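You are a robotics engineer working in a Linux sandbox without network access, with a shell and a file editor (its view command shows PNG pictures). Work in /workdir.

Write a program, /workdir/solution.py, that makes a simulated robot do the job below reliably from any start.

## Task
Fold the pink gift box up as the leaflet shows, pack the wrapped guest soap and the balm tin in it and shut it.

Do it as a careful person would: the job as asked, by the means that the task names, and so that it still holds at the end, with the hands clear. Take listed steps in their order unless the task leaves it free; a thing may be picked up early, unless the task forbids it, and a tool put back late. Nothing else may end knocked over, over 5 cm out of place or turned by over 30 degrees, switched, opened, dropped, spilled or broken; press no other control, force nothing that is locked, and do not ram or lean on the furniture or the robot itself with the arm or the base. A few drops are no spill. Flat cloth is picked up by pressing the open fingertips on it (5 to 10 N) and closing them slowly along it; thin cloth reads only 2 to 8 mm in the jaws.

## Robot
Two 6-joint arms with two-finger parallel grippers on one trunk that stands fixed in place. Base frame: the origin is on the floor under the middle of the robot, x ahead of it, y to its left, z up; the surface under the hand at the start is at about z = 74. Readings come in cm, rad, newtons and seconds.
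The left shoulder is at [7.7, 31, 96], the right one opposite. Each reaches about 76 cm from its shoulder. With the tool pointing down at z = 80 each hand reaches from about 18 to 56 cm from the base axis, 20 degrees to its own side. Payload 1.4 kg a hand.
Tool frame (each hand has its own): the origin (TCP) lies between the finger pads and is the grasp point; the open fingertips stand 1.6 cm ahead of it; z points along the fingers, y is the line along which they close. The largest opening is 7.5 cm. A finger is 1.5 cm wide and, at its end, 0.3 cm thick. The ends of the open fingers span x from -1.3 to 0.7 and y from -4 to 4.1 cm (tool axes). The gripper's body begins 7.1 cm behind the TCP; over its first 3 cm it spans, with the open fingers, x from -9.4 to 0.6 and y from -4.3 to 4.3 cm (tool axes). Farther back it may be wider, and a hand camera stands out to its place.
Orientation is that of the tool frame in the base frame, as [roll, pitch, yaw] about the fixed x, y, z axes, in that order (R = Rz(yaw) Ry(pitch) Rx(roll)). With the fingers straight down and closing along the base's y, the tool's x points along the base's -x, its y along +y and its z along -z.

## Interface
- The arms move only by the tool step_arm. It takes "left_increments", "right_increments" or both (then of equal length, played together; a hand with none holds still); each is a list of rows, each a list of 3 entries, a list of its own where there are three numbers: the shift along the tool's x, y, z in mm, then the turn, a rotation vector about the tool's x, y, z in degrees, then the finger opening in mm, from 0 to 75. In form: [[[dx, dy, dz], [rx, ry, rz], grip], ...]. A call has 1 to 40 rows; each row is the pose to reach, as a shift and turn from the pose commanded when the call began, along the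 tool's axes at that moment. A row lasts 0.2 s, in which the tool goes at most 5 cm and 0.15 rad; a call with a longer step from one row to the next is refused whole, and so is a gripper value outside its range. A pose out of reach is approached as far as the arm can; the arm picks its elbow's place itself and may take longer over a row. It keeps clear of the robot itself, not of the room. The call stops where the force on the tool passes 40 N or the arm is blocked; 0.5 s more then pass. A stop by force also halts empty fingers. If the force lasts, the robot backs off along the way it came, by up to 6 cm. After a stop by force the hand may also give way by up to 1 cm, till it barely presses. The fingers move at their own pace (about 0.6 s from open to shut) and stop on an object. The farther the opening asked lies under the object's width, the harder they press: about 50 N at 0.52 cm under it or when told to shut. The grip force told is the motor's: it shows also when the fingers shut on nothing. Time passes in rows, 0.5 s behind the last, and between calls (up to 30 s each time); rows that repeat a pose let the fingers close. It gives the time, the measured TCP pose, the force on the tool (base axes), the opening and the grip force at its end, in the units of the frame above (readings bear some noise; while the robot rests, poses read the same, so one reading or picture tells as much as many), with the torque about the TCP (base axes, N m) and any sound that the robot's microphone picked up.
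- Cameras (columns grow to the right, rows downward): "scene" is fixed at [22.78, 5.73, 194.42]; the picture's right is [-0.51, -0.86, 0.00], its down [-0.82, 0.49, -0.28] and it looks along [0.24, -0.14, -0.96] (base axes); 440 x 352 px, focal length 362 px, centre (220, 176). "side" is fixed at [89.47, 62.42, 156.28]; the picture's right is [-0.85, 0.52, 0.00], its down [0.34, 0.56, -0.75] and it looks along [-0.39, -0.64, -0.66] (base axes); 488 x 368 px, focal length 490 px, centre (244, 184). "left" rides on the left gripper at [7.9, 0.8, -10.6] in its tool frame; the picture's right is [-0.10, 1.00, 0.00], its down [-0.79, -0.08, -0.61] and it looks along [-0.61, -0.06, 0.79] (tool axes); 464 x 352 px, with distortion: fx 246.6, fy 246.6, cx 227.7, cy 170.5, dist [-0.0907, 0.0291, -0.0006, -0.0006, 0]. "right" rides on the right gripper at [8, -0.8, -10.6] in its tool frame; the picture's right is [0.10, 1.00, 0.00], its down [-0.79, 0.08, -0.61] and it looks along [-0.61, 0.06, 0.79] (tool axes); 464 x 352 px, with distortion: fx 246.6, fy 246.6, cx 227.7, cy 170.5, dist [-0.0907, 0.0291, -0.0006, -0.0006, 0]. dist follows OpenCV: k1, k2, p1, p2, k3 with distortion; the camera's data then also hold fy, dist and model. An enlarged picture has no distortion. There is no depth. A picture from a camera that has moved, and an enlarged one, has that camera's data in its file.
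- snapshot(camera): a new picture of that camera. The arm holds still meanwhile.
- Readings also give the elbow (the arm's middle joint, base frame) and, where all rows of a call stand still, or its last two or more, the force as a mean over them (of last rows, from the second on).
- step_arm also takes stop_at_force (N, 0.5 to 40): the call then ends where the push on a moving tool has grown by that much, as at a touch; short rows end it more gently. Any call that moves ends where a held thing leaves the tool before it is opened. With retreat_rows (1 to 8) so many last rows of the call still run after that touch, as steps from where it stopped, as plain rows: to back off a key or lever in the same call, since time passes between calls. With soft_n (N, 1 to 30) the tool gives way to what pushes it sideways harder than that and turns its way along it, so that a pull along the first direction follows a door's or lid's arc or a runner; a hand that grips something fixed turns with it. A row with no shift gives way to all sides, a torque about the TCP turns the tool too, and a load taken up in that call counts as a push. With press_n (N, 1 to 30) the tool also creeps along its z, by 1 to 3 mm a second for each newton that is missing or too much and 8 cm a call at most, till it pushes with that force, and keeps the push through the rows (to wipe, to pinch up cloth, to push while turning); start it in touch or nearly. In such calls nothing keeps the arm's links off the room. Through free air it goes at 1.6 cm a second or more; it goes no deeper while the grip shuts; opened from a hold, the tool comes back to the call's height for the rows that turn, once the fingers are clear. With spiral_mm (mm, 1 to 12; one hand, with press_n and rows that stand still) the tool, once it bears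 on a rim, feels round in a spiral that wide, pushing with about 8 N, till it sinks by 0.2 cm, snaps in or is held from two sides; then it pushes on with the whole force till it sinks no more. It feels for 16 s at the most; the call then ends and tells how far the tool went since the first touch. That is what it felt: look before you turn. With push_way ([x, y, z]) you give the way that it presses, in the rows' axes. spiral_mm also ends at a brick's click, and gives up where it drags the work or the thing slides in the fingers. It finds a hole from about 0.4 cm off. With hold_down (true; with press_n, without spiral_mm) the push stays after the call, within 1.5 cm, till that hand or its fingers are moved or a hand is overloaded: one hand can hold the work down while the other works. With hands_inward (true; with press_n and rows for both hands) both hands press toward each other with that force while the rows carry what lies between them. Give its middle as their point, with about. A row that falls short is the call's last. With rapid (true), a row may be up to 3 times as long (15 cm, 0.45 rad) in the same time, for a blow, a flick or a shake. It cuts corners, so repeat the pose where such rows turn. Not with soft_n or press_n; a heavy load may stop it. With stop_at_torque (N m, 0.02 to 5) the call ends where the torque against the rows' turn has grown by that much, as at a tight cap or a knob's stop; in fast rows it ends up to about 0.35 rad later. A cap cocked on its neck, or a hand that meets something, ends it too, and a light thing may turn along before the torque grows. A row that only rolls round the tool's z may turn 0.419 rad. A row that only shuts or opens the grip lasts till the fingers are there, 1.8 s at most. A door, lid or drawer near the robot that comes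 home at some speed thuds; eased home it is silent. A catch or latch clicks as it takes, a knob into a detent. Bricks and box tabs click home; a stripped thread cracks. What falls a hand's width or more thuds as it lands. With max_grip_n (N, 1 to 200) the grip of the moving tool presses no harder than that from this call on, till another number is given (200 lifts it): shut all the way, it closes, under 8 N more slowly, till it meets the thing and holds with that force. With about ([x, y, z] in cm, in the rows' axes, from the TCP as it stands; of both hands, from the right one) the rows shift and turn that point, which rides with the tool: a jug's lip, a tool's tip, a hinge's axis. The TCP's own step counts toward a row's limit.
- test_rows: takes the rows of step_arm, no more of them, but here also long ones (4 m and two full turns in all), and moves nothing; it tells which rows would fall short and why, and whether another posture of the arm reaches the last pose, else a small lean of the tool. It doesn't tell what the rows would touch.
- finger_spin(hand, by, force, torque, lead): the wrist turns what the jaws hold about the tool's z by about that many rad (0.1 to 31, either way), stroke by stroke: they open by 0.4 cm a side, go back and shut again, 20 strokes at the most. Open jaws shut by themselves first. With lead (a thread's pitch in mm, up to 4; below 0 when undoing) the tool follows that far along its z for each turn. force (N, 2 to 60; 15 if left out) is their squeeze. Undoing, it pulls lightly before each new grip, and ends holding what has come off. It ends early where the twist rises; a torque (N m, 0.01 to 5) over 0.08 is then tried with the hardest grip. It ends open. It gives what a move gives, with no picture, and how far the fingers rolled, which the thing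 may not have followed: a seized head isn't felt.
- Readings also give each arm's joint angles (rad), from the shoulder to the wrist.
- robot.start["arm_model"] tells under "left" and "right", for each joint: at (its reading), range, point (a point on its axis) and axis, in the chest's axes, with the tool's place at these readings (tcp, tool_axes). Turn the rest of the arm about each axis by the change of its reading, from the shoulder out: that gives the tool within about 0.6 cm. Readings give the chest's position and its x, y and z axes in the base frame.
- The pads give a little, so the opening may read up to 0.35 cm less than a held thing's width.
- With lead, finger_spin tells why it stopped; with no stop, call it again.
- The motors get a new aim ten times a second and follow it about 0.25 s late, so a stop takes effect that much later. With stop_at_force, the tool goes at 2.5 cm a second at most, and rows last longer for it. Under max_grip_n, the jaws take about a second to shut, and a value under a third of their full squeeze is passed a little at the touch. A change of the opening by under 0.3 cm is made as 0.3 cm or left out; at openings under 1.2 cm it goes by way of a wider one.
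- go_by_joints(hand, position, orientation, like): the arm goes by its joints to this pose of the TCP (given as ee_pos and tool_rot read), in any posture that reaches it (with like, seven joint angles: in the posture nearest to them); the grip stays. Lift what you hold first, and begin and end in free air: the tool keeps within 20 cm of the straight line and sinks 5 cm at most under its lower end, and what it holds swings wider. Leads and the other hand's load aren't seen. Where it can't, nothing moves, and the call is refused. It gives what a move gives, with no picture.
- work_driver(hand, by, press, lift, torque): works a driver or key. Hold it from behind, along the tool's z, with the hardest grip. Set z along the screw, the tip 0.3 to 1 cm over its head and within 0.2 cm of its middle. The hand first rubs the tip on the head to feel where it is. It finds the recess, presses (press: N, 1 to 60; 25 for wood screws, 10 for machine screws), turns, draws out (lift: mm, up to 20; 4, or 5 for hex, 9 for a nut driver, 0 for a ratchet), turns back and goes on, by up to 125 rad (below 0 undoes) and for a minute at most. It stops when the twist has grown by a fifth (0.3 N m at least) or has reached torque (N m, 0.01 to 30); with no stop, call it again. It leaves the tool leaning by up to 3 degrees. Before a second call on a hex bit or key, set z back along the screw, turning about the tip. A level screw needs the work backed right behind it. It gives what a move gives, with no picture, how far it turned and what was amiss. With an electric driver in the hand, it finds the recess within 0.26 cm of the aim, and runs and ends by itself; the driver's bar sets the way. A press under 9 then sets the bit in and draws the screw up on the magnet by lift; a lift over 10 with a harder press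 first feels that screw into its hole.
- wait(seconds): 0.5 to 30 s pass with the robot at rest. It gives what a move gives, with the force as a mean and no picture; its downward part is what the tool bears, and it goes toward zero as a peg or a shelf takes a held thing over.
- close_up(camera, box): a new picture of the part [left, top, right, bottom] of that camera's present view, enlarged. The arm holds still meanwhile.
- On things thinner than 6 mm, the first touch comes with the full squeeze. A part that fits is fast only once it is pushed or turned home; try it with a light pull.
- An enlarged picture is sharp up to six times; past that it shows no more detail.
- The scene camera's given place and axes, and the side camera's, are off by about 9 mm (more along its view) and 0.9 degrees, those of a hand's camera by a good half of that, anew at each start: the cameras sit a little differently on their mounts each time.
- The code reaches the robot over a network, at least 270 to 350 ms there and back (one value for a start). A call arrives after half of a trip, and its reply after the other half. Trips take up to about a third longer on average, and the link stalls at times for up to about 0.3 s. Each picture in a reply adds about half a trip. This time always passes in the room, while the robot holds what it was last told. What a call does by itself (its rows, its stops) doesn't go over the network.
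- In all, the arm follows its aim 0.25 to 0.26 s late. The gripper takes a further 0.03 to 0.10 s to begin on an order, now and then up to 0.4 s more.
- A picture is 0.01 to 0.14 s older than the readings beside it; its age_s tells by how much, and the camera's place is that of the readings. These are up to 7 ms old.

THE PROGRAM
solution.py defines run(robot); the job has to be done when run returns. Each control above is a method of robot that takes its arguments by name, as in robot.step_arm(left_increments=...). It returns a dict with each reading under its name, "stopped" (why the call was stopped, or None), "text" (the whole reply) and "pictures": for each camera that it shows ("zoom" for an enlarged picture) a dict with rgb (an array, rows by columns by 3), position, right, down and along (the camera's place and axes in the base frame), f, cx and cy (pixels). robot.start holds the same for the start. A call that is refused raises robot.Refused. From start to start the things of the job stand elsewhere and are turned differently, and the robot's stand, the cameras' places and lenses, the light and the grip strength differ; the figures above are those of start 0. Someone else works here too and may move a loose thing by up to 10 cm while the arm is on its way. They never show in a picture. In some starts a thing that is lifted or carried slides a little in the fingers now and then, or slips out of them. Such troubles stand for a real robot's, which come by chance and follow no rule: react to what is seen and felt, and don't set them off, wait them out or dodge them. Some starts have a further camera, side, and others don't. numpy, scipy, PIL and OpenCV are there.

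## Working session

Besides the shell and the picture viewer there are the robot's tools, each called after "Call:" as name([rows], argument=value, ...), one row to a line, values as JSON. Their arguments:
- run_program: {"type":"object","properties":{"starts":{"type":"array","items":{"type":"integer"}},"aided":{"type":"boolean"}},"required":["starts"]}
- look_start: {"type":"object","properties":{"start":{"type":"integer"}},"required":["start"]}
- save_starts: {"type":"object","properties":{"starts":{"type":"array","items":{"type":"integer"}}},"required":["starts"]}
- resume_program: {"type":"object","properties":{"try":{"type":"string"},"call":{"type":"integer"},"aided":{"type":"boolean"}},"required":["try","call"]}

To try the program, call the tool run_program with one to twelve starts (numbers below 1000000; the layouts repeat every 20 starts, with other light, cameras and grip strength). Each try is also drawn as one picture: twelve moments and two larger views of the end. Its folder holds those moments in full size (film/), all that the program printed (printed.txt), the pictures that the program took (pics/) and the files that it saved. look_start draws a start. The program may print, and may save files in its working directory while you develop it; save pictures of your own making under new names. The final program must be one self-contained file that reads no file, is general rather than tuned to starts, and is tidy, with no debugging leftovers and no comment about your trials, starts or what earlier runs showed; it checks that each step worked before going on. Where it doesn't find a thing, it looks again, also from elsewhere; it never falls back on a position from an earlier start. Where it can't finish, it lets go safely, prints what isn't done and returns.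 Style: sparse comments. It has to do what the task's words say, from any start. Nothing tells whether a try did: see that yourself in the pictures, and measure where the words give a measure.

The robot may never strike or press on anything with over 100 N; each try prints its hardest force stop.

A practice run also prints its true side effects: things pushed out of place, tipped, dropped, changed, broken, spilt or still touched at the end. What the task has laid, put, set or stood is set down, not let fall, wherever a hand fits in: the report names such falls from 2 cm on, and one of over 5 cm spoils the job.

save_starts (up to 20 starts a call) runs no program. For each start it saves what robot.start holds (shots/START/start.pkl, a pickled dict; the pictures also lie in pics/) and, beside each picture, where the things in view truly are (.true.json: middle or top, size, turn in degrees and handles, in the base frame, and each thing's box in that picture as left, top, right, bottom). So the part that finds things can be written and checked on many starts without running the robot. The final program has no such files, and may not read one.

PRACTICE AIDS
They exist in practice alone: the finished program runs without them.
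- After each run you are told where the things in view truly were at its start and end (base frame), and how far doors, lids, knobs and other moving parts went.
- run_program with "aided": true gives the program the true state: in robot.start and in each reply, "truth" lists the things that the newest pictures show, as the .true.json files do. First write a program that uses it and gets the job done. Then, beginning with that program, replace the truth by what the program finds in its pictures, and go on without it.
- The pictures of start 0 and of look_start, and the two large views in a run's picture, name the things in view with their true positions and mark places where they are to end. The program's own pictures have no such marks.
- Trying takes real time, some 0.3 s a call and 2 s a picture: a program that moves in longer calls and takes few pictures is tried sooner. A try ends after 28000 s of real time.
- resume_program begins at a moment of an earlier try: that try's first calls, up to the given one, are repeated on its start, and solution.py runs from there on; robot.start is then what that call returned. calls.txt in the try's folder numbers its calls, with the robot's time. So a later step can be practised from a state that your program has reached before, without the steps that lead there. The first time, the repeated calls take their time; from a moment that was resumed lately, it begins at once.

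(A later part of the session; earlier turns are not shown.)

Call:
run_program(starts=[1232,255,256,258,240,254])

```text
start 1232: the program crashed; ended at 307 s after 112 calls; force stops 0; side effects: none; picture: runs/118_start1232/film.png
truly, at the start (base frame, cm): pink gift box middle [24.0, -5.3, 74.1], turned -121.0 degrees; wrapped guest soap middle [25.5, 30.8, 75.4], turned 6.0 degrees; pink gift box inside top [24.4, -5.5, 74.3], turned -121.0 degrees; balm tin middle [34.9, 31.8, 75.3], turned 6.0 degrees; bamboo tray middle [29.7, 31.3, 74.6], turned 6.0 degrees; pink gift box left outer wall middle [30.3, 5.2, 74.1], turned to -0.0 degrees (shut 90.0, open 0.0); pink gift box left wall top middle [32.3, 8.4, 74.1], turned to 0.0 degrees (shut 90.0, open 0.0); pink gift box left front ear middle [22.1, 8.7, 74.1], turned to -0.0 degrees (shut 90.0, open 0.0); pink gift box left back ear middle [37.3, -0.5, 74.1], turned to 0.0 degrees (shut 90.0, open 0.0); pink gift box front wall middle [16.3, -0.6, 74.1], turned to 0.0 degrees (shut 90.0, open 0.0); pink gift box back wall middle [31.8, -10.0, 74.1], turned to -0.0 degrees (shut 90.0, open 0.0); pink gift box left inner wall middle [34.2, 11.6, 74.1], turned to 0.0 degrees (shut 90.0, open 0.0); pink gift box right outer wall middle [17.7, -15.8, 74.1], turned to -0.0 degrees (shut 90.0, open 0.0); pink gift box left lid wing middle [44.6, -5.8, 74.1], turned to 0.0 degrees (shut 90.0, open 0.0); pink gift box lid middle [39.4, -14.5, 74.1], turned to -0.0 degrees (shut 90.0, open 0.0); pink gift box right front ear middle [10.7, -10.1, 74.1], turned to -0.0 degrees (shut 90.0, open 0.0)
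truly, at the end (base frame, cm): pink gift box middle [35.1, -14.5, 74.2], turned 170.0 degrees; wrapped guest soap middle [25.5, 30.8, 75.4], turned 6.0 degrees; pink gift box inside top [35.1, -14.9, 74.3], turned 170.0 degrees; balm tin middle [34.9, 31.8, 75.3], turned 6.0 degrees; pink gift box left inner wall middle [54.5, -18.1, 74.2], turned to 0.1 degrees (shut 90.0, open 0.0); pink gift box left wall top middle [50.9, -17.4, 74.2], turned to -0.1 degrees (shut 90.0, open 0.0); pink gift box left outer wall middle [47.2, -16.7, 74.2], turned to 0.0 degrees (shut 90.0, open 0.0); pink gift box front wall middle [36.8, -5.7, 74.2], turned to -0.0 degrees (shut 90.0, open 0.0); pink gift box left front ear middle [47.6, -7.7, 74.2], turned to 0.1 degrees (shut 90.0, open 0.0); pink gift box left back ear middle [44.4, -24.9, 75.6], turned to 0.1 degrees (shut 90.0, open 0.0); pink gift box right front ear middle [25.9, -3.8, 74.2], turned to 0.1 degrees (shut 90.0, open 0.0); pink gift box left lid wing middle [42.4, -31.3, 81.5], turned to 0.2 degrees (shut 90.0, open 0.0); gift box leaflet middle [70.6, -19.2, 87.3], turned -89.0 degrees; pink gift box back wall middle [33.6, -23.1, 75.7], turned to 27.1 degrees (shut 90.0, open 0.0); pink gift box right outer wall middle [23.1, -12.3, 74.2], turned to 0.0 degrees (shut 90.0, open 0.0); pink gift box lid middle [32.4, -29.5, 81.5], turned to 23.1 degrees (shut 90.0, open 0.0)
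truly, parts that move: pink gift box left outer wall turns from 90 (shut) to 0 (open) degrees: -0 at the start, -0 to -0 on the way, 0 at the end; pink gift box left wall top turns from 90 (shut) to 0 (open) degrees: 0 at the start, -0.1 to 0.2 on the way, -0.1 at the end; pink gift box left front ear turns from 90 (shut) to 0 (open) degrees: -0 at the start, -0 to 0.1 on the way, 0.1 at the end; pink gift box left back ear turns from 90 (shut) to 0 (open) degrees: 0 at the start, 0 to 0.2 on the way, 0.1 at the end; pink gift box front wall turns from 90 (shut) to 0 (open) degrees: 0 at the start, 0 to 0.2 on the way, -0 at the end; pink gift box back wall turns from 90 (shut) to 0 (open) degrees: -0 at the start, -0 to 72.6 on the way, 27.1 at the end; pink gift box left inner wall turns from 90 (shut) to 0 (open) degrees: 0 at the start, 0 to 0.1 on the way, 0.1 at the end; pink gift box right outer wall turns from 90 (shut) to 0 (open) degrees: -0 at the start, -0 to -0 on the way, 0 at the end
Traceback (most recent call last):
  File "solution.py", line 2613, in run
    job.run()
    ~~~~~~~^^
  File "solution.py", line 2241, in run
    step(name)
    ~~~~^^^^^^
  File "solution.py", line 2317, in crease_wall
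    task = self.ready(lambda state: self.wall_tasks(state, name)[-1], name)
  File "solution.py", line 2262, in ready
    self.bring(lambda state: [task(state)], STATIONS[station])
    ~~~~~~~~~~^^^^^^^^^^^^^^^^^^^^^^^^^^^^^^^^^^^^^^^^^^^^^^^^
  File "solution.py", line 2080, in bring
    self.observe()
    ~~~~~~~~~~~~^^
  File "solution.py", line 1895, in observe
    free = [name for name in self.loose() if abs(self.state[name] - self.seen[name]) > 8]
                             ~~~~~~~~~~^^
  File "solution.py", line 2191, in loose
    fast += [part + side] * (self.state[wall] == self.seen[wall] == 0)
            ~~~~~~~~~~~~~~^~~~~~~~~~~~~~~~~~~~~~~~~~~~~~~~~~~~~~~~~~~~
TypeError: can't multiply sequence by non-int of type 'numpy.bool'

start 255: the program crashed; ended at 384 s after 166 calls; force stops 0; side effects: none; picture: runs/118_start255/film.png
truly, at the start (base frame, cm): pink gift box middle [27.6, -16.1, 74.1], turned -114.0 degrees; wrapped guest soap middle [40.8, 26.5, 75.4], turned -84.0 degrees; pink gift box inside top [28.0, -16.3, 74.3], turned -114.0 degrees; balm tin middle [41.9, 17.1, 75.3], turned -84.0 degrees; pink gift box left inner wall middle [35.6, 1.8, 74.1], turned to 0.0 degrees (shut 90.0, open 0.0); bamboo tray middle [41.3, 22.3, 74.6], turned -84.0 degrees; pink gift box left wall top middle [34.1, -1.5, 74.1], turned to 0.0 degrees (shut 90.0, open 0.0); pink gift box left outer wall middle [32.6, -4.9, 74.1], turned to -0.0 degrees (shut 90.0, open 0.0); pink gift box left front ear middle [24.0, -2.4, 74.1], turned to -0.0 degrees (shut 90.0, open 0.0); pink gift box back wall middle [35.9, -19.8, 74.1], turned to -0.0 degrees (shut 90.0, open 0.0); pink gift box left back ear middle [40.2, -9.7, 74.1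], turned to 0.0 degrees (shut 90.0, open 0.0); pink gift box front wall middle [19.4, -12.4, 74.1], turned to 0.0 degrees (shut 90.0, open 0.0); pink gift box right outer wall middle [22.6, -27.3, 74.1], turned to -0.0 degrees (shut 90.0, open 0.0); pink gift box lid middle [44.0, -23.5, 74.1], turned to -0.0 degrees (shut 90.0, open 0.0); pink gift box right back ear middle [31.2, -29.8, 74.1], turned to 0.0 degrees (shut 90.0, open 0.0); pink gift box left lid wing middle [48.1, -14.1, 74.1], turned to 0.0 degrees (shut 90.0, open 0.0)
truly, at the end (base frame, cm): pink gift box middle [39.5, -14.4, 74.1], turned 170.0 degrees; wrapped guest soap middle [40.8, 26.5, 75.4], turned -84.0 degrees; pink gift box inside top [39.4, -14.8, 74.3], turned 170.0 degrees; balm tin middle [41.9, 17.1, 75.3], turned -84.0 degrees; pink gift box back wall middle [38.5, -19.9, 77.6], turned to 91.4 degrees (shut 90.0, open 0.0); pink gift box lid middle [38.4, -20.4, 86.4], turned to -7.7 degrees (shut 90.0, open 0.0); pink gift box right lid wing middle [28.4, -18.6, 86.4], turned to 0.0 degrees (shut 90.0, open 0.0); pink gift box right back ear middle [27.8, -19.2, 77.4], turned to -28.7 degrees (shut 90.0, open 0.0); pink gift box left lid wing middle [48.5, -22.2, 86.4], turned to 0.2 degrees (shut 90.0, open 0.0); pink gift box left back ear middle [48.8, -22.9, 77.4], turned to -28.7 degrees (shut 90.0, open 0.0); pink gift box tuck flap middle [38.3, -21.4, 94.9], turned to -1.3 degrees (shut 90.0, open 0.0); pink gift box right outer wall middle [27.4, -12.3, 74.2], turned to 0.0 degrees (shut 90.0, open 0.0); pink gift box left outer wall middle [51.6, -16.5, 74.1], turned to -0.0 degrees (shut 90.0, open 0.0); pink gift box right wall top middle [23.7, -11.6, 74.2],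 turned to 0.0 degrees (shut 90.0, open 0.0); pink gift box left wall top middle [55.2, -17.2, 74.2], turned to 0.1 degrees (shut 90.0, open 0.0); pink gift box front wall middle [41.1, -5.5, 74.2], turned to 0.2 degrees (shut 90.0, open 0.0)
truly, parts that move: pink gift box left inner wall turns from 90 (shut) to 0 (open) degrees: 0 at the start, 0 to 0 on the way, -0 at the end; pink gift box left wall top turns from 90 (shut) to 0 (open) degrees: 0 at the start, 0 to 0.2 on the way, 0.1 at the end; pink gift box left outer wall turns from 90 (shut) to 0 (open) degrees: -0 at the start, -0 to -0 on the way, -0 at the end; pink gift box left front ear turns from 90 (shut) to 0 (open) degrees: -0 at the start, -0 to 0.1 on the way, 0.1 at the end; pink gift box back wall turns from 90 (shut) to 0 (open) degrees: -0 at the start, -0 to 156.6 on the way, 91.4 at the end; pink gift box left back ear turns from 90 (shut) to 0 (open) degrees: 0 at the start, -60.2 to 0.2 on the way, -28.7 at the end; pink gift box front wall turns from 90 (shut) to 0 (open) degrees: 0 at the start, 0 to 0.2 on the way, 0.2 at the end; pink gift box right outer wall turns from 90 (shut) to 0 (open) degrees: -0 at the start, -0 to 0.1 on the way, 0 at the end
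Traceback (most recent call last):
  File "solution.py", line 2613, in run
    job.run()
    ~~~~~~~^^
  File "solution.py", line 2245, in run
    self.observe()
    ~~~~~~~~~~~~^^
  File "solution.py", line 1895, in observe
    free = [name for name in self.loose() if abs(self.state[name] - self.seen[name]) > 8]
                             ~~~~~~~~~~^^
  File "solution.py", line 2191, in loose
    fast += [part + side] * (self.state[wall] == self.seen[wall] == 0)
            ~~~~~~~~~~~~~~^~~~~~~~~~~~~~~~~~~~~~~~~~~~~~~~~~~~~~~~~~~~
TypeError: can't multiply sequence by non-int of type 'numpy.bool'

start 256: the program crashed; ended at 366 s after 170 calls; force stops 0; side effects: none; picture: runs/118_start256/film.png
truly, at the start (base frame, cm): pink gift box middle [37.0, -4.3, 74.1], turned -55.0 degrees; wrapped guest soap middle [39.6, 35.7, 75.4], turned -132.0 degrees; pink gift box inside top [37.3, -4.0, 74.3], turned -55.0 degrees; balm tin middle [33.3, 28.8, 75.3], turned -132.0 degrees; pink gift box front wall middle [29.6, -9.5, 74.1], turned to 0.0 degrees (shut 90.0, open 0.0); pink gift box left front ear middle [23.4, -0.4, 74.1], turned to -0.0 degrees (shut 90.0, open 0.0); pink gift box left outer wall middle [30.0, 5.8, 74.1], turned to -0.0 degrees (shut 90.0, open 0.0); bamboo tray middle [36.8, 32.6, 74.6], turned -132.0 degrees; pink gift box left wall top middle [27.8, 8.8, 74.1], turned to 0.0 degrees (shut 90.0, open 0.0); pink gift box left inner wall middle [25.7, 11.8, 74.1], turned to 0.0 degrees (shut 90.0, open 0.0); pink gift box right front ear middle [36.0, -18.4, 74.1], turned to -0.0 degrees (shut 90.0, open 0.0); pink gift box left back ear middle [38.0, 9.9, 74.1], turned to 0.0 degrees (shut 90.0, open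 0.0); pink gift box back wall middle [44.4, 0.9, 74.1], turned to -0.0 degrees (shut 90.0, open 0.0); pink gift box right outer wall middle [44.1, -14.3, 74.1], turned to -0.0 degrees (shut 90.0, open 0.0); pink gift box left lid wing middle [45.8, 14.4, 74.1], turned to 0.0 degrees (shut 90.0, open 0.0); pink gift box right wall top middle [46.2, -17.4, 74.1], turned to 0.0 degrees (shut 90.0, open 0.0)
truly, at the end (base frame, cm): pink gift box middle [37.9, -13.4, 74.1], turned 178.0 degrees; wrapped guest soap middle [39.6, 35.7, 75.4], turned -132.0 degrees; pink gift box inside top [37.9, -13.8, 74.3], turned 178.0 degrees; balm tin middle [33.3, 28.8, 75.3], turned -132.0 degrees; pink gift box back wall middle [37.7, -19.0, 77.6], turned to 90.1 degrees (shut 90.0, open 0.0); pink gift box lid middle [37.7, -19.8, 86.4], turned to -8.2 degrees (shut 90.0, open 0.0); pink gift box right lid wing middle [27.5, -19.4, 86.4], turned to 0.2 degrees (shut 90.0, open 0.0); pink gift box right back ear middle [26.9, -19.7, 77.4], turned to -25.4 degrees (shut 90.0, open 0.0); pink gift box left lid wing middle [47.9, -20.1, 86.4], turned to 0.2 degrees (shut 90.0, open 0.0); pink gift box left back ear middle [48.4, -20.5, 77.4], turned to -25.4 degrees (shut 90.0, open 0.0); pink gift box tuck flap middle [37.6, -21.1, 94.8], turned to -1.4 degrees (shut 90.0, open 0.0); pink gift box right outer wall middle [25.7, -12.9, 74.2], turned to 0.0 degrees (shut 90.0, open 0.0); pink gift box left outer wall middle [50.1, -13.8, 74.2], turned to 0.0 degrees (shut 90.0, open 0.0); pink gift box right wall top middle [21.9, -12.8, 74.1], turned to -0.1 degrees (shut 90.0, open 0.0); pink gift box front wall middle [38.2, -4.4, 74.2], turned to 0.2 degrees (shut 90.0, open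 0.0); pink gift box left wall top middle [53.9, -13.9, 74.2], turned to -0.1 degrees (shut 90.0, open 0.0)
truly, parts that move: pink gift box front wall turns from 90 (shut) to 0 (open) degrees: 0 at the start, 0 to 0.3 on the way, 0.2 at the end; pink gift box left front ear turns from 90 (shut) to 0 (open) degrees: -0 at the start, -0 to 0.1 on the way, 0.1 at the end; pink gift box left outer wall turns from 90 (shut) to 0 (open) degrees: -0 at the start, -0 to 0.1 on the way, 0 at the end; pink gift box left wall top turns from 90 (shut) to 0 (open) degrees: 0 at the start, -0.1 to 0 on the way, -0.1 at the end; pink gift box left inner wall turns from 90 (shut) to 0 (open) degrees: 0 at the start, 0 to 0.1 on the way, 0.1 at the end; pink gift box right front ear turns from 90 (shut) to 0 (open) degrees: -0 at the start, -0 to 0.1 on the way, 0.1 at the end; pink gift box left back ear turns from 90 (shut) to 0 (open) degrees: 0 at the start, -54 to 0.1 on the way, -25.4 at the end; pink gift box back wall turns from 90 (shut) to 0 (open) degrees: -0 at the start, -0 to 154.5 on the way, 90.1 at the end
Traceback (most recent call last):
  File "solution.py", line 2613, in run
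    job.run()
    ~~~~~~~^^
  File "solution.py", line 2245, in run
    self.observe()
    ~~~~~~~~~~~~^^
  File "solution.py", line 1895, in observe
    free = [name for name in self.loose() if abs(self.state[name] - self.seen[name]) > 8]
                             ~~~~~~~~~~^^
  File "solution.py", line 2191, in loose
    fast += [part + side] * (self.state[wall] == self.seen[wall] == 0)
            ~~~~~~~~~~~~~~^~~~~~~~~~~~~~~~~~~~~~~~~~~~~~~~~~~~~~~~~~~~
TypeError: can't multiply sequence by non-int of type 'numpy.bool'

start 258: the program crashed; ended at 340 s after 154 calls; force stops 0; side effects: none; picture: runs/118_start258/film.png
truly, at the start (base frame, cm): pink gift box middle [25.5, -18.3, 74.1], turned -125.0 degrees; wrapped guest soap middle [32.4, 16.2, 75.4], turned -171.0 degrees; pink gift box inside top [25.8, -18.5, 74.3], turned -125.0 degrees; balm tin middle [23.1, 14.8, 75.3], turned -171.0 degrees; bamboo tray middle [28.3, 15.6, 74.6], turned -171.0 degrees; pink gift box left inner wall middle [36.9, -2.3, 74.1], turned to 0.0 degrees (shut 90.0, open 0.0); pink gift box left wall top middle [34.8, -5.3, 74.1], turned to 0.0 degrees (shut 90.0, open 0.0); pink gift box left front ear middle [24.6, -4.2, 74.1], turned to -0.0 degrees (shut 90.0, open 0.0); pink gift box back wall middle [32.9, -23.6, 74.1], turned to -0.0 degrees (shut 90.0, open 0.0); pink gift box left outer wall middle [32.6, -8.3, 74.1], turned to -0.0 degrees (shut 90.0, open 0.0); pink gift box left back ear middle [39.1, -14.5, 74.1], turned to 0.0 degrees (shut 90.0, open 0.0); pink gift box front wall middle [18.1, -13.1, 74.1], turned to 0.0 degrees (shut 90.0, open 0.0); pink gift box right outer wall middle [18.4, -28.3, 74.1], turned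 to -0.0 degrees (shut 90.0, open 0.0); pink gift box right back ear middle [26.4, -32.4, 74.1], turned to 0.0 degrees (shut 90.0, open 0.0); pink gift box lid middle [40.1, -28.7, 74.1], turned to -0.0 degrees (shut 90.0, open 0.0); pink gift box left lid wing middle [46.0, -20.4, 74.1], turned to 0.0 degrees (shut 90.0, open 0.0)
truly, at the end (base frame, cm): pink gift box middle [36.5, -14.2, 74.1], turned 180.0 degrees; wrapped guest soap middle [32.4, 16.2, 75.4], turned -171.0 degrees; pink gift box inside top [36.5, -14.6, 74.3], turned 180.0 degrees; balm tin middle [23.1, 14.8, 75.3], turned -171.0 degrees; pink gift box lid middle [36.5, -20.7, 86.4], turned to -7.7 degrees (shut 90.0, open 0.0); pink gift box back wall middle [36.5, -19.9, 77.6], turned to 89.7 degrees (shut 90.0, open 0.0); pink gift box right lid wing middle [26.3, -20.7, 86.4], turned to 0.2 degrees (shut 90.0, open 0.0); pink gift box left lid wing middle [46.7, -20.7, 86.4], turned to 0.2 degrees (shut 90.0, open 0.0); pink gift box right back ear middle [25.7, -20.9, 77.4], turned to -24.2 degrees (shut 90.0, open 0.0); pink gift box left back ear middle [47.3, -21.0, 77.4], turned to -24.2 degrees (shut 90.0, open 0.0); pink gift box tuck flap middle [36.5, -22.0, 94.8], turned to -1.3 degrees (shut 90.0, open 0.0); pink gift box right outer wall middle [24.3, -14.2, 74.2], turned to 0.0 degrees (shut 90.0, open 0.0); pink gift box left outer wall middle [48.8, -14.3, 74.2], turned to 0.0 degrees (shut 90.0, open 0.0); pink gift box right wall top middle [20.5, -14.2, 74.2], turned to 0.0 degrees (shut 90.0, open 0.0); pink gift box left wall top middle [52.5, -14.3, 74.2], turned to 0.2 degrees (shut 90.0, open 0.0); pink gift box front wall middle [36.5, -5.2, 74.2], turned to 0.2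 degrees (shut 90.0, open 0.0)
truly, parts that move: pink gift box left inner wall turns from 90 (shut) to 0 (open) degrees: 0 at the start, 0 to 0 on the way, -0 at the end; pink gift box left wall top turns from 90 (shut) to 0 (open) degrees: 0 at the start, 0 to 0.4 on the way, 0.2 at the end; pink gift box left front ear turns from 90 (shut) to 0 (open) degrees: -0 at the start, -0 to 0.2 on the way, 0.1 at the end; pink gift box back wall turns from 90 (shut) to 0 (open) degrees: -0 at the start, -0 to 153.7 on the way, 89.7 at the end; pink gift box left outer wall turns from 90 (shut) to 0 (open) degrees: -0 at the start, -0 to -0 on the way, 0 at the end; pink gift box left back ear turns from 90 (shut) to 0 (open) degrees: 0 at the start, -51.6 to 0.2 on the way, -24.2 at the end; pink gift box front wall turns from 90 (shut) to 0 (open) degrees: 0 at the start, 0 to 0.3 on the way, 0.2 at the end; pink gift box right outer wall turns from 90 (shut) to 0 (open) degrees: -0 at the start, -0 to 0.1 on the way, 0 at the end
Traceback (most recent call last):
  File "solution.py", line 2613, in run
    job.run()
    ~~~~~~~^^
  File "solution.py", line 2245, in run
    self.observe()
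    ~~~~~~~~~~~~^^
  File "solution.py", line 1895, in observe
    free = [name for name in self.loose() if abs(self.state[name] - self.seen[name]) > 8]
                             ~~~~~~~~~~^^
  File "solution.py", line 2191, in loose
    fast += [part + side] * (self.state[wall] == self.seen[wall] == 0)
            ~~~~~~~~~~~~~~^~~~~~~~~~~~~~~~~~~~~~~~~~~~~~~~~~~~~~~~~~~~
TypeError: can't multiply sequence by non-int of type 'numpy.bool'

start 240: the program crashed; ended at 407 s after 170 calls; force stops 0; side effects: none; picture: runs/118_start240/film.png
truly, at the start (base frame, cm): pink gift box middle [34.4, -16.0, 74.1], turned -79.0 degrees; wrapped guest soap middle [47.0, 21.3, 75.4], turned -112.0 degrees; pink gift box inside top [34.8, -15.9, 74.3], turned -79.0 degrees; balm tin middle [43.5, 12.5, 75.3], turned -112.0 degrees; pink gift box front wall middle [25.5, -17.7, 74.1], turned to 0.0 degrees (shut 90.0, open 0.0); pink gift box left front ear middle [23.6, -6.8, 74.1], turned to -0.0 degrees (shut 90.0, open 0.0); pink gift box right front ear middle [27.7, -28.5, 74.1], turned to -0.0 degrees (shut 90.0, open 0.0); pink gift box left outer wall middle [32.1, -3.9, 74.1], turned to -0.0 degrees (shut 90.0, open 0.0); pink gift box right outer wall middle [36.7, -28.0, 74.1], turned to -0.0 degrees (shut 90.0, open 0.0); pink gift box back wall middle [43.3, -14.3, 74.1], turned to -0.0 degrees (shut 90.0, open 0.0); pink gift box left wall top middle [31.4, -0.3, 74.1], turned to 0.0 degrees (shut 90.0, open 0.0); pink gift box right wall top middle [37.4, -31.7, 74.1], turned to 0.0 degrees (shut 90.0, open 0.0); pink gift box left back ear middle [41.1, -3.5, 74.1], turned to 0.0 degrees (shut 90.0, open 0.0); pink gift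 box right back ear middle [45.2, -25.1, 74.1], turned to 0.0 degrees (shut 90.0, open 0.0); pink gift box left inner wall middle [30.7, 3.3, 74.1], turned to 0.0 degrees (shut 90.0, open 0.0); pink gift box right inner wall middle [38.1, -35.3, 74.1], turned to 0.0 degrees (shut 90.0, open 0.0)
truly, at the end (base frame, cm): pink gift box middle [38.4, -13.3, 74.1], turned -179.0 degrees; wrapped guest soap middle [47.0, 21.3, 75.4], turned -112.0 degrees; pink gift box inside top [38.4, -13.7, 74.3], turned -179.0 degrees; balm tin middle [43.5, 12.5, 75.3], turned -112.0 degrees; pink gift box lid middle [38.5, -20.0, 86.4], turned to -6.1 degrees (shut 90.0, open 0.0); pink gift box back wall middle [38.5, -19.0, 77.6], turned to 87.8 degrees (shut 90.0, open 0.0); pink gift box left lid wing middle [48.7, -19.9, 86.4], turned to 0.2 degrees (shut 90.0, open 0.0); pink gift box right lid wing middle [28.3, -20.1, 86.4], turned to 0.0 degrees (shut 90.0, open 0.0); pink gift box left back ear middle [49.4, -19.7, 77.4], turned to -17.9 degrees (shut 90.0, open 0.0); pink gift box right back ear middle [27.6, -19.9, 77.4], turned to -17.9 degrees (shut 90.0, open 0.0); pink gift box tuck flap middle [38.5, -21.3, 94.8], turned to -1.3 degrees (shut 90.0, open 0.0); pink gift box left outer wall middle [50.7, -13.1, 74.2], turned to 0.0 degrees (shut 90.0, open 0.0); pink gift box right outer wall middle [26.2, -13.4, 74.1], turned to -0.0 degrees (shut 90.0, open 0.0); pink gift box left wall top middle [54.4, -13.1, 74.2], turned to -0.1 degrees (shut 90.0, open 0.0); pink gift box right wall top middle [22.4, -13.4, 74.2], turned to 0.1 degrees (shut 90.0, open 0.0); pink gift box front wall middle [38.3, -4.3, 74.2], turned to 0.2 degrees (shut 90.0, open 0.0)
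truly, parts that move: pink gift box front wall turns from 90 (shut) to 0 (open) degrees: 0 at the start, 0 to 0.2 on the way, 0.2 at the end; pink gift box left front ear turns from 90 (shut) to 0 (open) degrees: -0 at the start, -0 to 0.1 on the way, 0.1 at the end; pink gift box right front ear turns from 90 (shut) to 0 (open) degrees: -0 at the start, -0 to 0.1 on the way, 0 at the end; pink gift box left outer wall turns from 90 (shut) to 0 (open) degrees: -0 at the start, -0 to 0.1 on the way, 0 at the end; pink gift box right outer wall turns from 90 (shut) to 0 (open) degrees: -0 at the start, -0 to -0 on the way, -0 at the end; pink gift box back wall turns from 90 (shut) to 0 (open) degrees: -0 at the start, -0 to 150.7 on the way, 87.8 at the end; pink gift box left wall top turns from 90 (shut) to 0 (open) degrees: 0 at the start, -0.2 to 0 on the way, -0.1 at the end; pink gift box right wall top turns from 90 (shut) to 0 (open) degrees: 0 at the start, 0 to 0.2 on the way, 0.1 at the end
Traceback (most recent call last):
  File "solution.py", line 2613, in run
    job.run()
    ~~~~~~~^^
  File "solution.py", line 2245, in run
    self.observe()
    ~~~~~~~~~~~~^^
  File "solution.py", line 1895, in observe
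    free = [name for name in self.loose() if abs(self.state[name] - self.seen[name]) > 8]
                             ~~~~~~~~~~^^
  File "solution.py", line 2191, in loose
    fast += [part + side] * (self.state[wall] == self.seen[wall] == 0)
            ~~~~~~~~~~~~~~^~~~~~~~~~~~~~~~~~~~~~~~~~~~~~~~~~~~~~~~~~~~
TypeError: can't multiply sequence by non-int of type 'numpy.bool'

start 254: the program crashed; ended at 471 s after 206 calls; force stops 0; side effects: none; picture: runs/118_start254/film.png
truly, at the start (base frame, cm): pink gift box middle [32.6, -4.4, 74.2], turned -64.0 degrees; wrapped guest soap middle [40.0, 24.5, 75.4], turned 108.0 degrees; pink gift box inside top [33.0, -4.3, 74.3], turned -64.0 degrees; balm tin middle [37.1, 33.4, 75.3], turned 108.0 degrees; pink gift box front wall middle [24.5, -8.4, 74.2], turned to 0.0 degrees (shut 90.0, open 0.0); pink gift box right outer wall middle [38.1, -15.4, 74.2], turned to -0.0 degrees (shut 90.0, open 0.0); pink gift box right front ear middle [29.5, -18.3, 74.2], turned to -0.0 degrees (shut 90.0, open 0.0); pink gift box back wall middle [40.7, -0.4, 74.2], turned to 0.1 degrees (shut 90.0, open 0.0); pink gift box right wall top middle [39.7, -18.8, 74.2], turned to 0.0 degrees (shut 90.0, open 0.0); pink gift box right back ear middle [45.5, -10.3, 74.2], turned to -0.0 degrees (shut 90.0, open 0.0); bamboo tray middle [38.7, 28.5, 74.6], turned 108.0 degrees; pink gift box left outer wall middle [27.2, 6.5, 74.2], turned to 0.0 degrees (shut 90.0, open 0.0); pink gift box left front ear middle [19.7, 1.5, 74.1], turned to 0.0 degrees (shut 90.0, open 0.0); pink gift box right inner wall middle [41.4, -22.1, 74.2], turned to 0.0 degrees (shut 90.0, open 0.0); pink gift box left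 back ear middle [35.7, 9.4, 74.2], turned to -0.0 degrees (shut 90.0, open 0.0); pink gift box left inner wall middle [23.9, 13.2, 74.2], turned to 0.0 degrees (shut 90.0, open 0.0)
truly, at the end (base frame, cm): pink gift box middle [38.2, -14.2, 74.1], turned 173.0 degrees; wrapped guest soap middle [40.0, 24.5, 75.4], turned 108.0 degrees; pink gift box inside top [38.1, -14.6, 74.3], turned 173.0 degrees; balm tin middle [37.1, 33.4, 75.3], turned 108.0 degrees; pink gift box lid middle [37.4, -20.8, 86.4], turned to -7.2 degrees (shut 90.0, open 0.0); pink gift box back wall middle [37.5, -19.9, 77.6], turned to 88.6 degrees (shut 90.0, open 0.0); pink gift box left lid wing middle [47.5, -22.0, 86.4], turned to 0.2 degrees (shut 90.0, open 0.0); pink gift box right lid wing middle [27.2, -19.5, 86.4], turned to 0.1 degrees (shut 90.0, open 0.0); pink gift box left back ear middle [48.1, -22.1, 77.4], turned to -20.8 degrees (shut 90.0, open 0.0); pink gift box right back ear middle [26.6, -19.5, 77.4], turned to -20.8 degrees (shut 90.0, open 0.0); pink gift box tuck flap middle [37.2, -22.1, 94.8], turned to -1.4 degrees (shut 90.0, open 0.0); pink gift box left outer wall middle [50.3, -15.7, 74.2], turned to 0.0 degrees (shut 90.0, open 0.0); pink gift box right outer wall middle [26.0, -12.7, 74.2], turned to 0.0 degrees (shut 90.0, open 0.0); pink gift box left wall top middle [54.0, -16.1, 74.2], turned to 0.0 degrees (shut 90.0, open 0.0); pink gift box right wall top middle [22.3, -12.3, 74.2], turned to -0.0 degrees (shut 90.0, open 0.0); pink gift box front wall middle [39.2, -5.2, 74.2], turned to 0.1 degrees (shut 90.0, open 0.0)
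truly, parts that move: pink gift box front wall turns from 90 (shut) to 0 (open) degrees: 0 at the start, 0 to 0.1 on the way, 0.1 at the end; pink gift box right outer wall turns from 90 (shut) to 0 (open) degrees: -0 at the start, -0 to 0.2 on the way, 0 at the end; pink gift box right front ear turns from 90 (shut) to 0 (open) degrees: -0 at the start, -0 to 0.3 on the way, 0.2 at the end; pink gift box back wall turns from 90 (shut) to 0 (open) degrees: 0.1 at the start, 0 to 152.1 on the way, 88.6 at the end; pink gift box right wall top turns from 90 (shut) to 0 (open) degrees: 0 at the start, -0.1 to 0 on the way, -0 at the end; pink gift box right back ear turns from 90 (shut) to 0 (open) degrees: -0 at the start, -45.7 to 0.1 on the way, -20.8 at the end; pink gift box left outer wall turns from 90 (shut) to 0 (open) degrees: 0 at the start, 0 to 0.3 on the way, 0 at the end; pink gift box left front ear turns from 90 (shut) to 0 (open) degrees: 0 at the start, 0 to 0.1 on the way, 0.1 at the end
Trying again: no free way was found for the right arm
Traceback (most recent call last):
  File "solution.py", line 2613, in run
    job.run()
    ~~~~~~~^^
  File "solution.py", line 2245, in run
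    self.observe()
    ~~~~~~~~~~~~^^
  File "solution.py", line 1895, in observe
    free = [name for name in self.loose() if abs(self.state[name] - self.seen[name]) > 8]
                             ~~~~~~~~~~^^
  File "solution.py", line 2191, in loose
    fast += [part + side] * (self.state[wall] == self.seen[wall] == 0)
            ~~~~~~~~~~~~~~^~~~~~~~~~~~~~~~~~~~~~~~~~~~~~~~~~~~~~~~~~~~
TypeError: can't multiply sequence by non-int of type 'numpy.bool'
```

```bash
cd /workdir && grep -n "fast" src/80_steps.py | head -20 && cat mk.sh && wc -l src/*
```

```text
21:        fast = ['front', 'back'] * bool(locked) + [part + side for part in SIDE_PARTS for side in locked]
24:                fast += [part + side] * (self.state[wall] == self.seen[wall] == 0)
25:        return [name for name in NAMES[1:] if name not in fast]
#!/bin/bash
# mk.sh [experiment]: build solution.py
if [ -z "$1" ]; then cat src/*.py > solution.py; else (echo "import os; os.environ['OMP_NUM_THREADS']=os.environ['OPENBLAS_NUM_THREADS']='1'"; cat src/[1-9]*.py dev.py ex/$1.py) > solution.py; fi
python -m py_compile solution.py
python /workdir/lint.py
    94 src/10_geom.py
   126 src/20_box.py
   295 src/30_vision.py
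   204 src/35_track.py
   196 src/40_arm.py
   282 src/50_rig.py
   201 src/55_plan.py
   401 src/60_moves.py
   368 src/70_job.py
   428 src/80_steps.py
    23 src/90_run.py
  2618 total
```

```bash
cd /workdir && diff -ru src_108 src
```

```text
diff -ru src_108/30_vision.py src/30_vision.py
--- src_108/30_vision.py	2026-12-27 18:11:38.193446160 +0000
+++ src/30_vision.py	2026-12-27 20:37:59.499611263 +0000
@@ -197,12 +197,11 @@
     """Where the one dark finger in an enlarged picture ends, on the camera's unit plane."""
     f, level = picture['f'], cv2.GaussianBlur(picture['rgb'].max(2), (0, 0), 1.0)
     quarter = len(level) // 4
-    dark = level < 0.6 * np.percentile(level[-quarter:], 5) + 0.4 * np.median(level[:quarter])
-    n, labels, stats, _ = cv2.connectedComponentsWithStats(
-        cv2.morphologyEx(np.uint8(dark), cv2.MORPH_OPEN, np.ones((5, 5))))
-    if n < 2:
-        return None
-    rows, cols = np.nonzero(labels == 1 + np.argmax(stats[1:, 4]))
+    dark = np.uint8(level < 0.6 * np.percentile(level[-quarter:], 5) + 0.4 * np.median(level[:quarter]))
+    thick = blobs(cv2.morphologyEx(dark, cv2.MORPH_OPEN, disc(int(0.006 * f))), 100)
+    if not thick:
+        return np.full(2, np.nan)
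+    rows, cols = np.nonzero(cv2.dilate(np.uint8(thick[0]), disc(2)) & cv2.morphologyEx(dark, cv2.MORPH_OPEN, np.ones((5, 5))))
     end = rows < rows.min() + 0.01 * f
     return np.array([cols[end].mean() + 0.5 - picture['cx'], rows[end].mean() - 0.006 * f + 0.5 - picture['cy']]) / f
 
diff -ru src_108/50_rig.py src/50_rig.py
--- src_108/50_rig.py	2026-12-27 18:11:38.193289430 +0000
+++ src/50_rig.py	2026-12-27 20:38:18.488854981 +0000
@@ -6,6 +6,7 @@
 
 
 HAND = hand_points(7.5)
+WORK_AREA = cuboid(range(22, 55, 8), range(-36, 13, 8), (TABLE,))
 
 
 def beam_gap(poses):
@@ -25,15 +26,42 @@
     return apply(T, HAND)[:, 2].min() - TABLE
 
 
+def hidden_share(arm, poses, points, eye):
+    """The share of the points that the arm hides from an eye, for each pose of its hand."""
+    centres, radii = arm.balls(poses, 7.5)
+    rays = (points - eye) / norm(points - eye, axis=1)[:, None]
+    aside = np.sum((centres - eye) ** 2, -1)[..., None] - ((centres - eye) @ rays.T) ** 2
+    return (aside < (radii[:, None] + 1.5) ** 2).any(1).mean(1)
+
+
+def fixed_cameras(pictures):
+    """The names of the fixed cameras; the scene camera comes first unless the other looks down much more steeply."""
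+    def merit(name):
+        way = pictures[name]['position'] - WORK_AREA.mean(0)
+        return min(np.degrees(np.arcsin(way[2] / norm(way))), 62) + 6 * (name == 'scene')
+
+    return sorted({'scene', 'side'} & set(pictures), key=merit, reverse=True)
+
+
 class Rig:
     """Moves the arms and takes pictures, allowing for the errors of arms and cameras."""
 
     def __init__(self, robot):
         self.robot = robot
         self.left, self.right = self.arms = Arm(robot.start, 'left'), Arm(robot.start, 'right')
-        scene = robot.start['pictures']['scene']
-        self.scene_picture, self.scene_pose = scene, camera_pose(scene)
         self.heard = self.stopped = ''
+        self.cameras = fixed_cameras(robot.start['pictures'])
+        self.use_camera(self.cameras[0])
+
+    def use_camera(self, name):
+        """Makes a fixed camera the one to look down with, and finds resting places that leave its view free."""
+        self.scene_name, self.scene_picture = name, self.robot.start['pictures'][name]
+        self.scene_pose, self.rests = camera_pose(self.scene_picture), {}
+        for arm in self.arms:
+            usual, swings = pose(rz(20 * arm.side) @ ry(-20) @ DOWN, (33, 48 * arm.side, TABLE + 20)), np.array([0, 20, 35, 50])
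+            poses = np.array([about(arm.shoulder, rz(arm.side * swing)) @ usual for swing in swings])
+            cost = hidden_share(arm, poses, WORK_AREA, self.scene_pose[:3, 3]) + 0.003 * swings + (arm.joints(poses)[1] < 0.15)
+            self.rests[arm.name] = poses[np.argmin(cost)]
 
     def other(self, arm):
         return self.right if arm is self.left else self.left
@@ -126,22 +154,22 @@
         return view
 
     def look_down(self, centre=None, size=50.0):
-        """A view from the scene camera, enlarged to that size around a point."""
+        """A view from the fixed camera, enlarged to that size around a point."""
         if centre is None:
-            picture = self.robot.snapshot(camera='scene')['pictures']['scene']
+            picture = self.robot.snapshot(camera=self.scene_name)['pictures'][self.scene_name]
         else:
             whole = View(self.scene_picture, self.scene_pose)
             frame = np.array([whole.w, whole.h])
             half = frame / 2 * min(1, whole.f * size / whole.depth(centre) / whole.h)
             middle = np.clip(whole.project(np.asarray(centre)), half, frame - half)
-            picture = self.robot.close_up(camera='scene', box=[*map(float, middle - half), *map(float, middle + half)])
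+            picture = self.robot.close_up(camera=self.scene_name, box=[*map(float, middle - half), *map(float, middle + half)])
             picture = picture['pictures']['zoom']
         view = View(picture, self.scene_pose)
         view.hide(self.left.hulls() + self.right.hulls() + [BEAM], 2)
         return view
 
     def rest_pose(self, arm):
-        return Step(pose(rz(20 * arm.side) @ ry(-20) @ DOWN, (33, 48 * arm.side, TABLE + 20)), 7.5)
+        return Step(self.rests[arm.name], 7.5)
 
     def rest(self, *arms, clear=10.0):
         self.travel({arm: self.rest_pose(arm) for arm in arms or self.arms}, clear)
@@ -159,23 +187,24 @@
         rig = self.rig
         self.blank, score = find_blank(rig.look_down())
         centre = apply(box_axes(self.blank), (4, 0, 0))
-        if score < 0.4 or not self.sight(None, rig.look_down(centre, 56)):
+        if score < 0.3 or not self.sight(None, rig.look_down(centre, 56)):
             return None
         for arm in rig.right, rig.left:
-            good = 0
-            for goal in self.viewpoints(arm, centre):
+            good, fingers, goals = 0, False, self.viewpoints(arm, centre)
+            for n, goal in enumerate(goals + self.viewpoints(arm, (centre + (44, -12, TABLE)) / 2)):
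+                if n >= len(goals) and good > 4 and fingers:
+                    break
                 rig.travel({arm: Step(goal, 7.5)}, 7)
                 if self.sight(arm, rig.look(arm)):
                     good += 1
                     if good < 3 and self.has_moved(centre):
                         good = 0
                         break
-                    if good == 1:
-                        self.see_fingers(arm, goal)
+                    fingers = fingers or self.see_fingers(arm, goal)
                     if good < 3:
                         self.solve()
             rig.rest(arm)
-            if good < 4 or self.has_moved(centre):
+            if good < 4 or not fingers or self.has_moved(centre):
                 return None
         return self.solve()
 
@@ -210,12 +239,16 @@
         return False
 
     def see_fingers(self, arm, goal):
+        """Notes where the open and the shut fingertips show, if the shut ones lie midway; tells whether they do."""
+        tips, rays = [], []
         for grip, box, k in (7.5, [110, 110, 200, 190], -1), (7.5, [255, 110, 345, 190], 1), (0, [185, 110, 275, 190], 0):
             if grip != arm.step.grip:
                 self.rig.move({arm: [Step(goal, grip)]}, hold=4)
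-            ray = fingertip_ray(self.rig.robot.close_up(camera=arm.name, box=box)['pictures']['zoom'])
-            if ray is not None:
-                self.tips.append((arm, (0.6, k * (arm.width / 2 + 0.13), 1.4), ray))
+            rays.append(fingertip_ray(self.rig.robot.close_up(camera=arm.name, box=box)['pictures']['zoom']))
+            tips.append((arm, (0.6, k * (arm.width / 2 + 0.13), 1.4), rays[-1]))
+        midway = (abs((rays[0] + rays[1]) / 2 - rays[2]) < (0.01, 0.004)).all()
+        self.tips += tips if midway else []
+        return midway
 
     def solve(self):
         """Fits all errors at once; returns the blank's place."""
diff -ru src_108/55_plan.py src/55_plan.py
--- src_108/55_plan.py	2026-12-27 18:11:38.193384780 +0000
+++ src/55_plan.py	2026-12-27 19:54:23.630417841 +0000
@@ -184,7 +184,7 @@
 
 
 def watch_step(arm, points, state, others, scene_eye, heading, slope=42):
-    """A step from which the hand's camera sees the points, and that leaves the scene camera's view of them free."""
+    """A step from which the hand's camera sees the points, and that leaves the fixed camera's view of them free."""
     centre = (points.min(0) + points.max(0)) / 2
     ideal = 15 + 1.25 * norm(points - centre, axis=1).max()
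     eye = inv(TIP) @ arm.mount
@@ -195,11 +195,7 @@
     cost = np.tile((miss[near] / 35) ** 2, 3) + np.repeat([0.2, 0, 0.15], len(near))
     keep = np.argsort(cost + 10 * np.maximum(0, 0.2 - arm.joints(poses)[1]))[:300]
     poses, cost = poses[keep], cost[keep]
-    centres, radii = arm.balls(poses, 7.5)
-    rays = points[::1 + len(points) // 24] - scene_eye
-    rays /= norm(rays, axis=1)[:, None]
-    aside = np.sum((centres - scene_eye) ** 2, -1)[..., None] - ((centres - scene_eye) @ rays.T) ** 2
-    hidden = (aside < (radii[:, None] + 1.5) ** 2).any(1).mean(1)
+    hidden = hidden_share(arm, poses, points[::1 + len(points) // 24], scene_eye)
     return Step(poses[np.argmin(cost + 3 * hidden + 4 * strain(rooms(arm, poses, 7.5, [state], others, 4.0)))], 7.5)
 
 
diff -ru src_108/80_steps.py src/80_steps.py
--- src_108/80_steps.py	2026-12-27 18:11:38.193341330 +0000
+++ src/80_steps.py	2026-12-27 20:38:18.489696061 +0000
@@ -19,6 +19,9 @@
     def loose(self):
         locked = [side for side in 'LR' if 'top' + side in self.done]
         fast = ['front', 'back'] * bool(locked) + [part + side for part in SIDE_PARTS for side in locked]
+        for side in 'LR':
+            for wall, part in ('front', 'front ear'), ('back', 'back ear'), ('outer' + side, 'top'), ('outer' + side, 'inner'):
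+                fast += [part + side] * (self.state[wall] == self.seen[wall] == 0)
         return [name for name in NAMES[1:] if name not in fast]
 
     def next_step(self):
@@ -184,6 +187,7 @@
 
         task = self.ready(task, 'sides')
         worker, steps = task.worker, self.begin(task)
+        self.rig.heard = ''
         if first:
             count = len(upright_ways(self.state, k)) - 1
             self.follow(worker, steps[:count], 0.6)
@@ -196,7 +200,7 @@
 
     def squeeze(self, arm, T, name):
         """Pinches a rolled wall shut, eases off and draws it down, so that its tabs go into the slots."""
-        self.rig.heard, shut = '', 0
+        shut = 0
         for _ in range(7):
             self.rig.play({arm: [Step(T, 0)] * 6}, max_grip_n=200)
             self.rig.play({arm: [Step(T, 0, -3 * UP)] * 5}, max_grip_n=10)
@@ -210,7 +214,7 @@
             if shut > 2 or 'click' in self.rig.heard:
                 break
         self.rig.play({arm: [Step(T, 0, -4 * UP), *[Step(T, 2.8, -4 * UP)] * 3]}, max_grip_n=200)
-        self.done |= {name, 'tabs' + name[-1]} if 'click' in self.rig.heard else {name}
+        self.done.add(name)
         self.must({arm: [Step(shift(z=7) @ T)]})
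         self.let_go()
 
@@ -222,21 +226,21 @@
         self.squeeze(task.worker, steps[-1].pose, name)
 
     def lock_side(self, name):
-        """Presses a rolled wall down till its tabs click home."""
+        """Presses a rolled wall down till its tabs have clicked home, or it has stood upright after several presses."""
         k = side_of(name)
         worker = self.hand(k)
         (press,), _ = choose(worker, [strip_way(self.state, k)], self.in_the_way(worker))
         self.go(worker, Step(shift(z=1.5) @ press.pose, 0))
         self.confirm()
-        self.rig.heard = ''
         self.must({worker: [Step(press.pose)]}, pace=0.7)
         for share in 0.2, 0.4, 0.55, 0.7, 0.85, 1.0:
             if not self.rig.move({worker: [Step(press.pose, 0, share * press.force)]}):
                 break
             if norm((worker.now() - press.pose)[:3, 3]) > 1.8:
                 raise Trouble('the finger slid off the wall')
-        if 'click' in self.rig.heard or 'tabs' + name[-1] in self.done:
+        if 'click' in self.rig.heard or self.failures > 3 and self.state['outer' + name[-1]] > 86:
             self.done.add(name)
+            self.rig.heard = ''
             self.expect(front=90, back=90, **{part + name[-1]: 90 for part in SIDE_PARTS})
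         self.done.discard('inner' + name[-1])
         self.must({worker: [Step(press.pose), Step(shift(z=3) @ press.pose)]})
diff -ru src_108/90_run.py src/90_run.py
--- src_108/90_run.py	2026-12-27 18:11:38.193433620 +0000
+++ src/90_run.py	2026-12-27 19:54:23.631065831 +0000
@@ -1,13 +1,13 @@
 def survey(rig):
     """Calibrates the robot and maps the table; returns the blank's place and the map."""
-    first = rig.look_down()
-    for _ in range(4):
+    for attempt in range(6):
+        rig.use_camera(rig.cameras[-1 if attempt in (2, 4) else 0])
+        first = rig.look_down()
         rig.rest()
         blank = Calibration(rig).run()
         if blank:
             first.T = rig.scene_pose
             return blank, Table([first, rig.look_down()], blank)
-        first = rig.look_down()
     raise Trouble('the flat box was not found')
 
 
```

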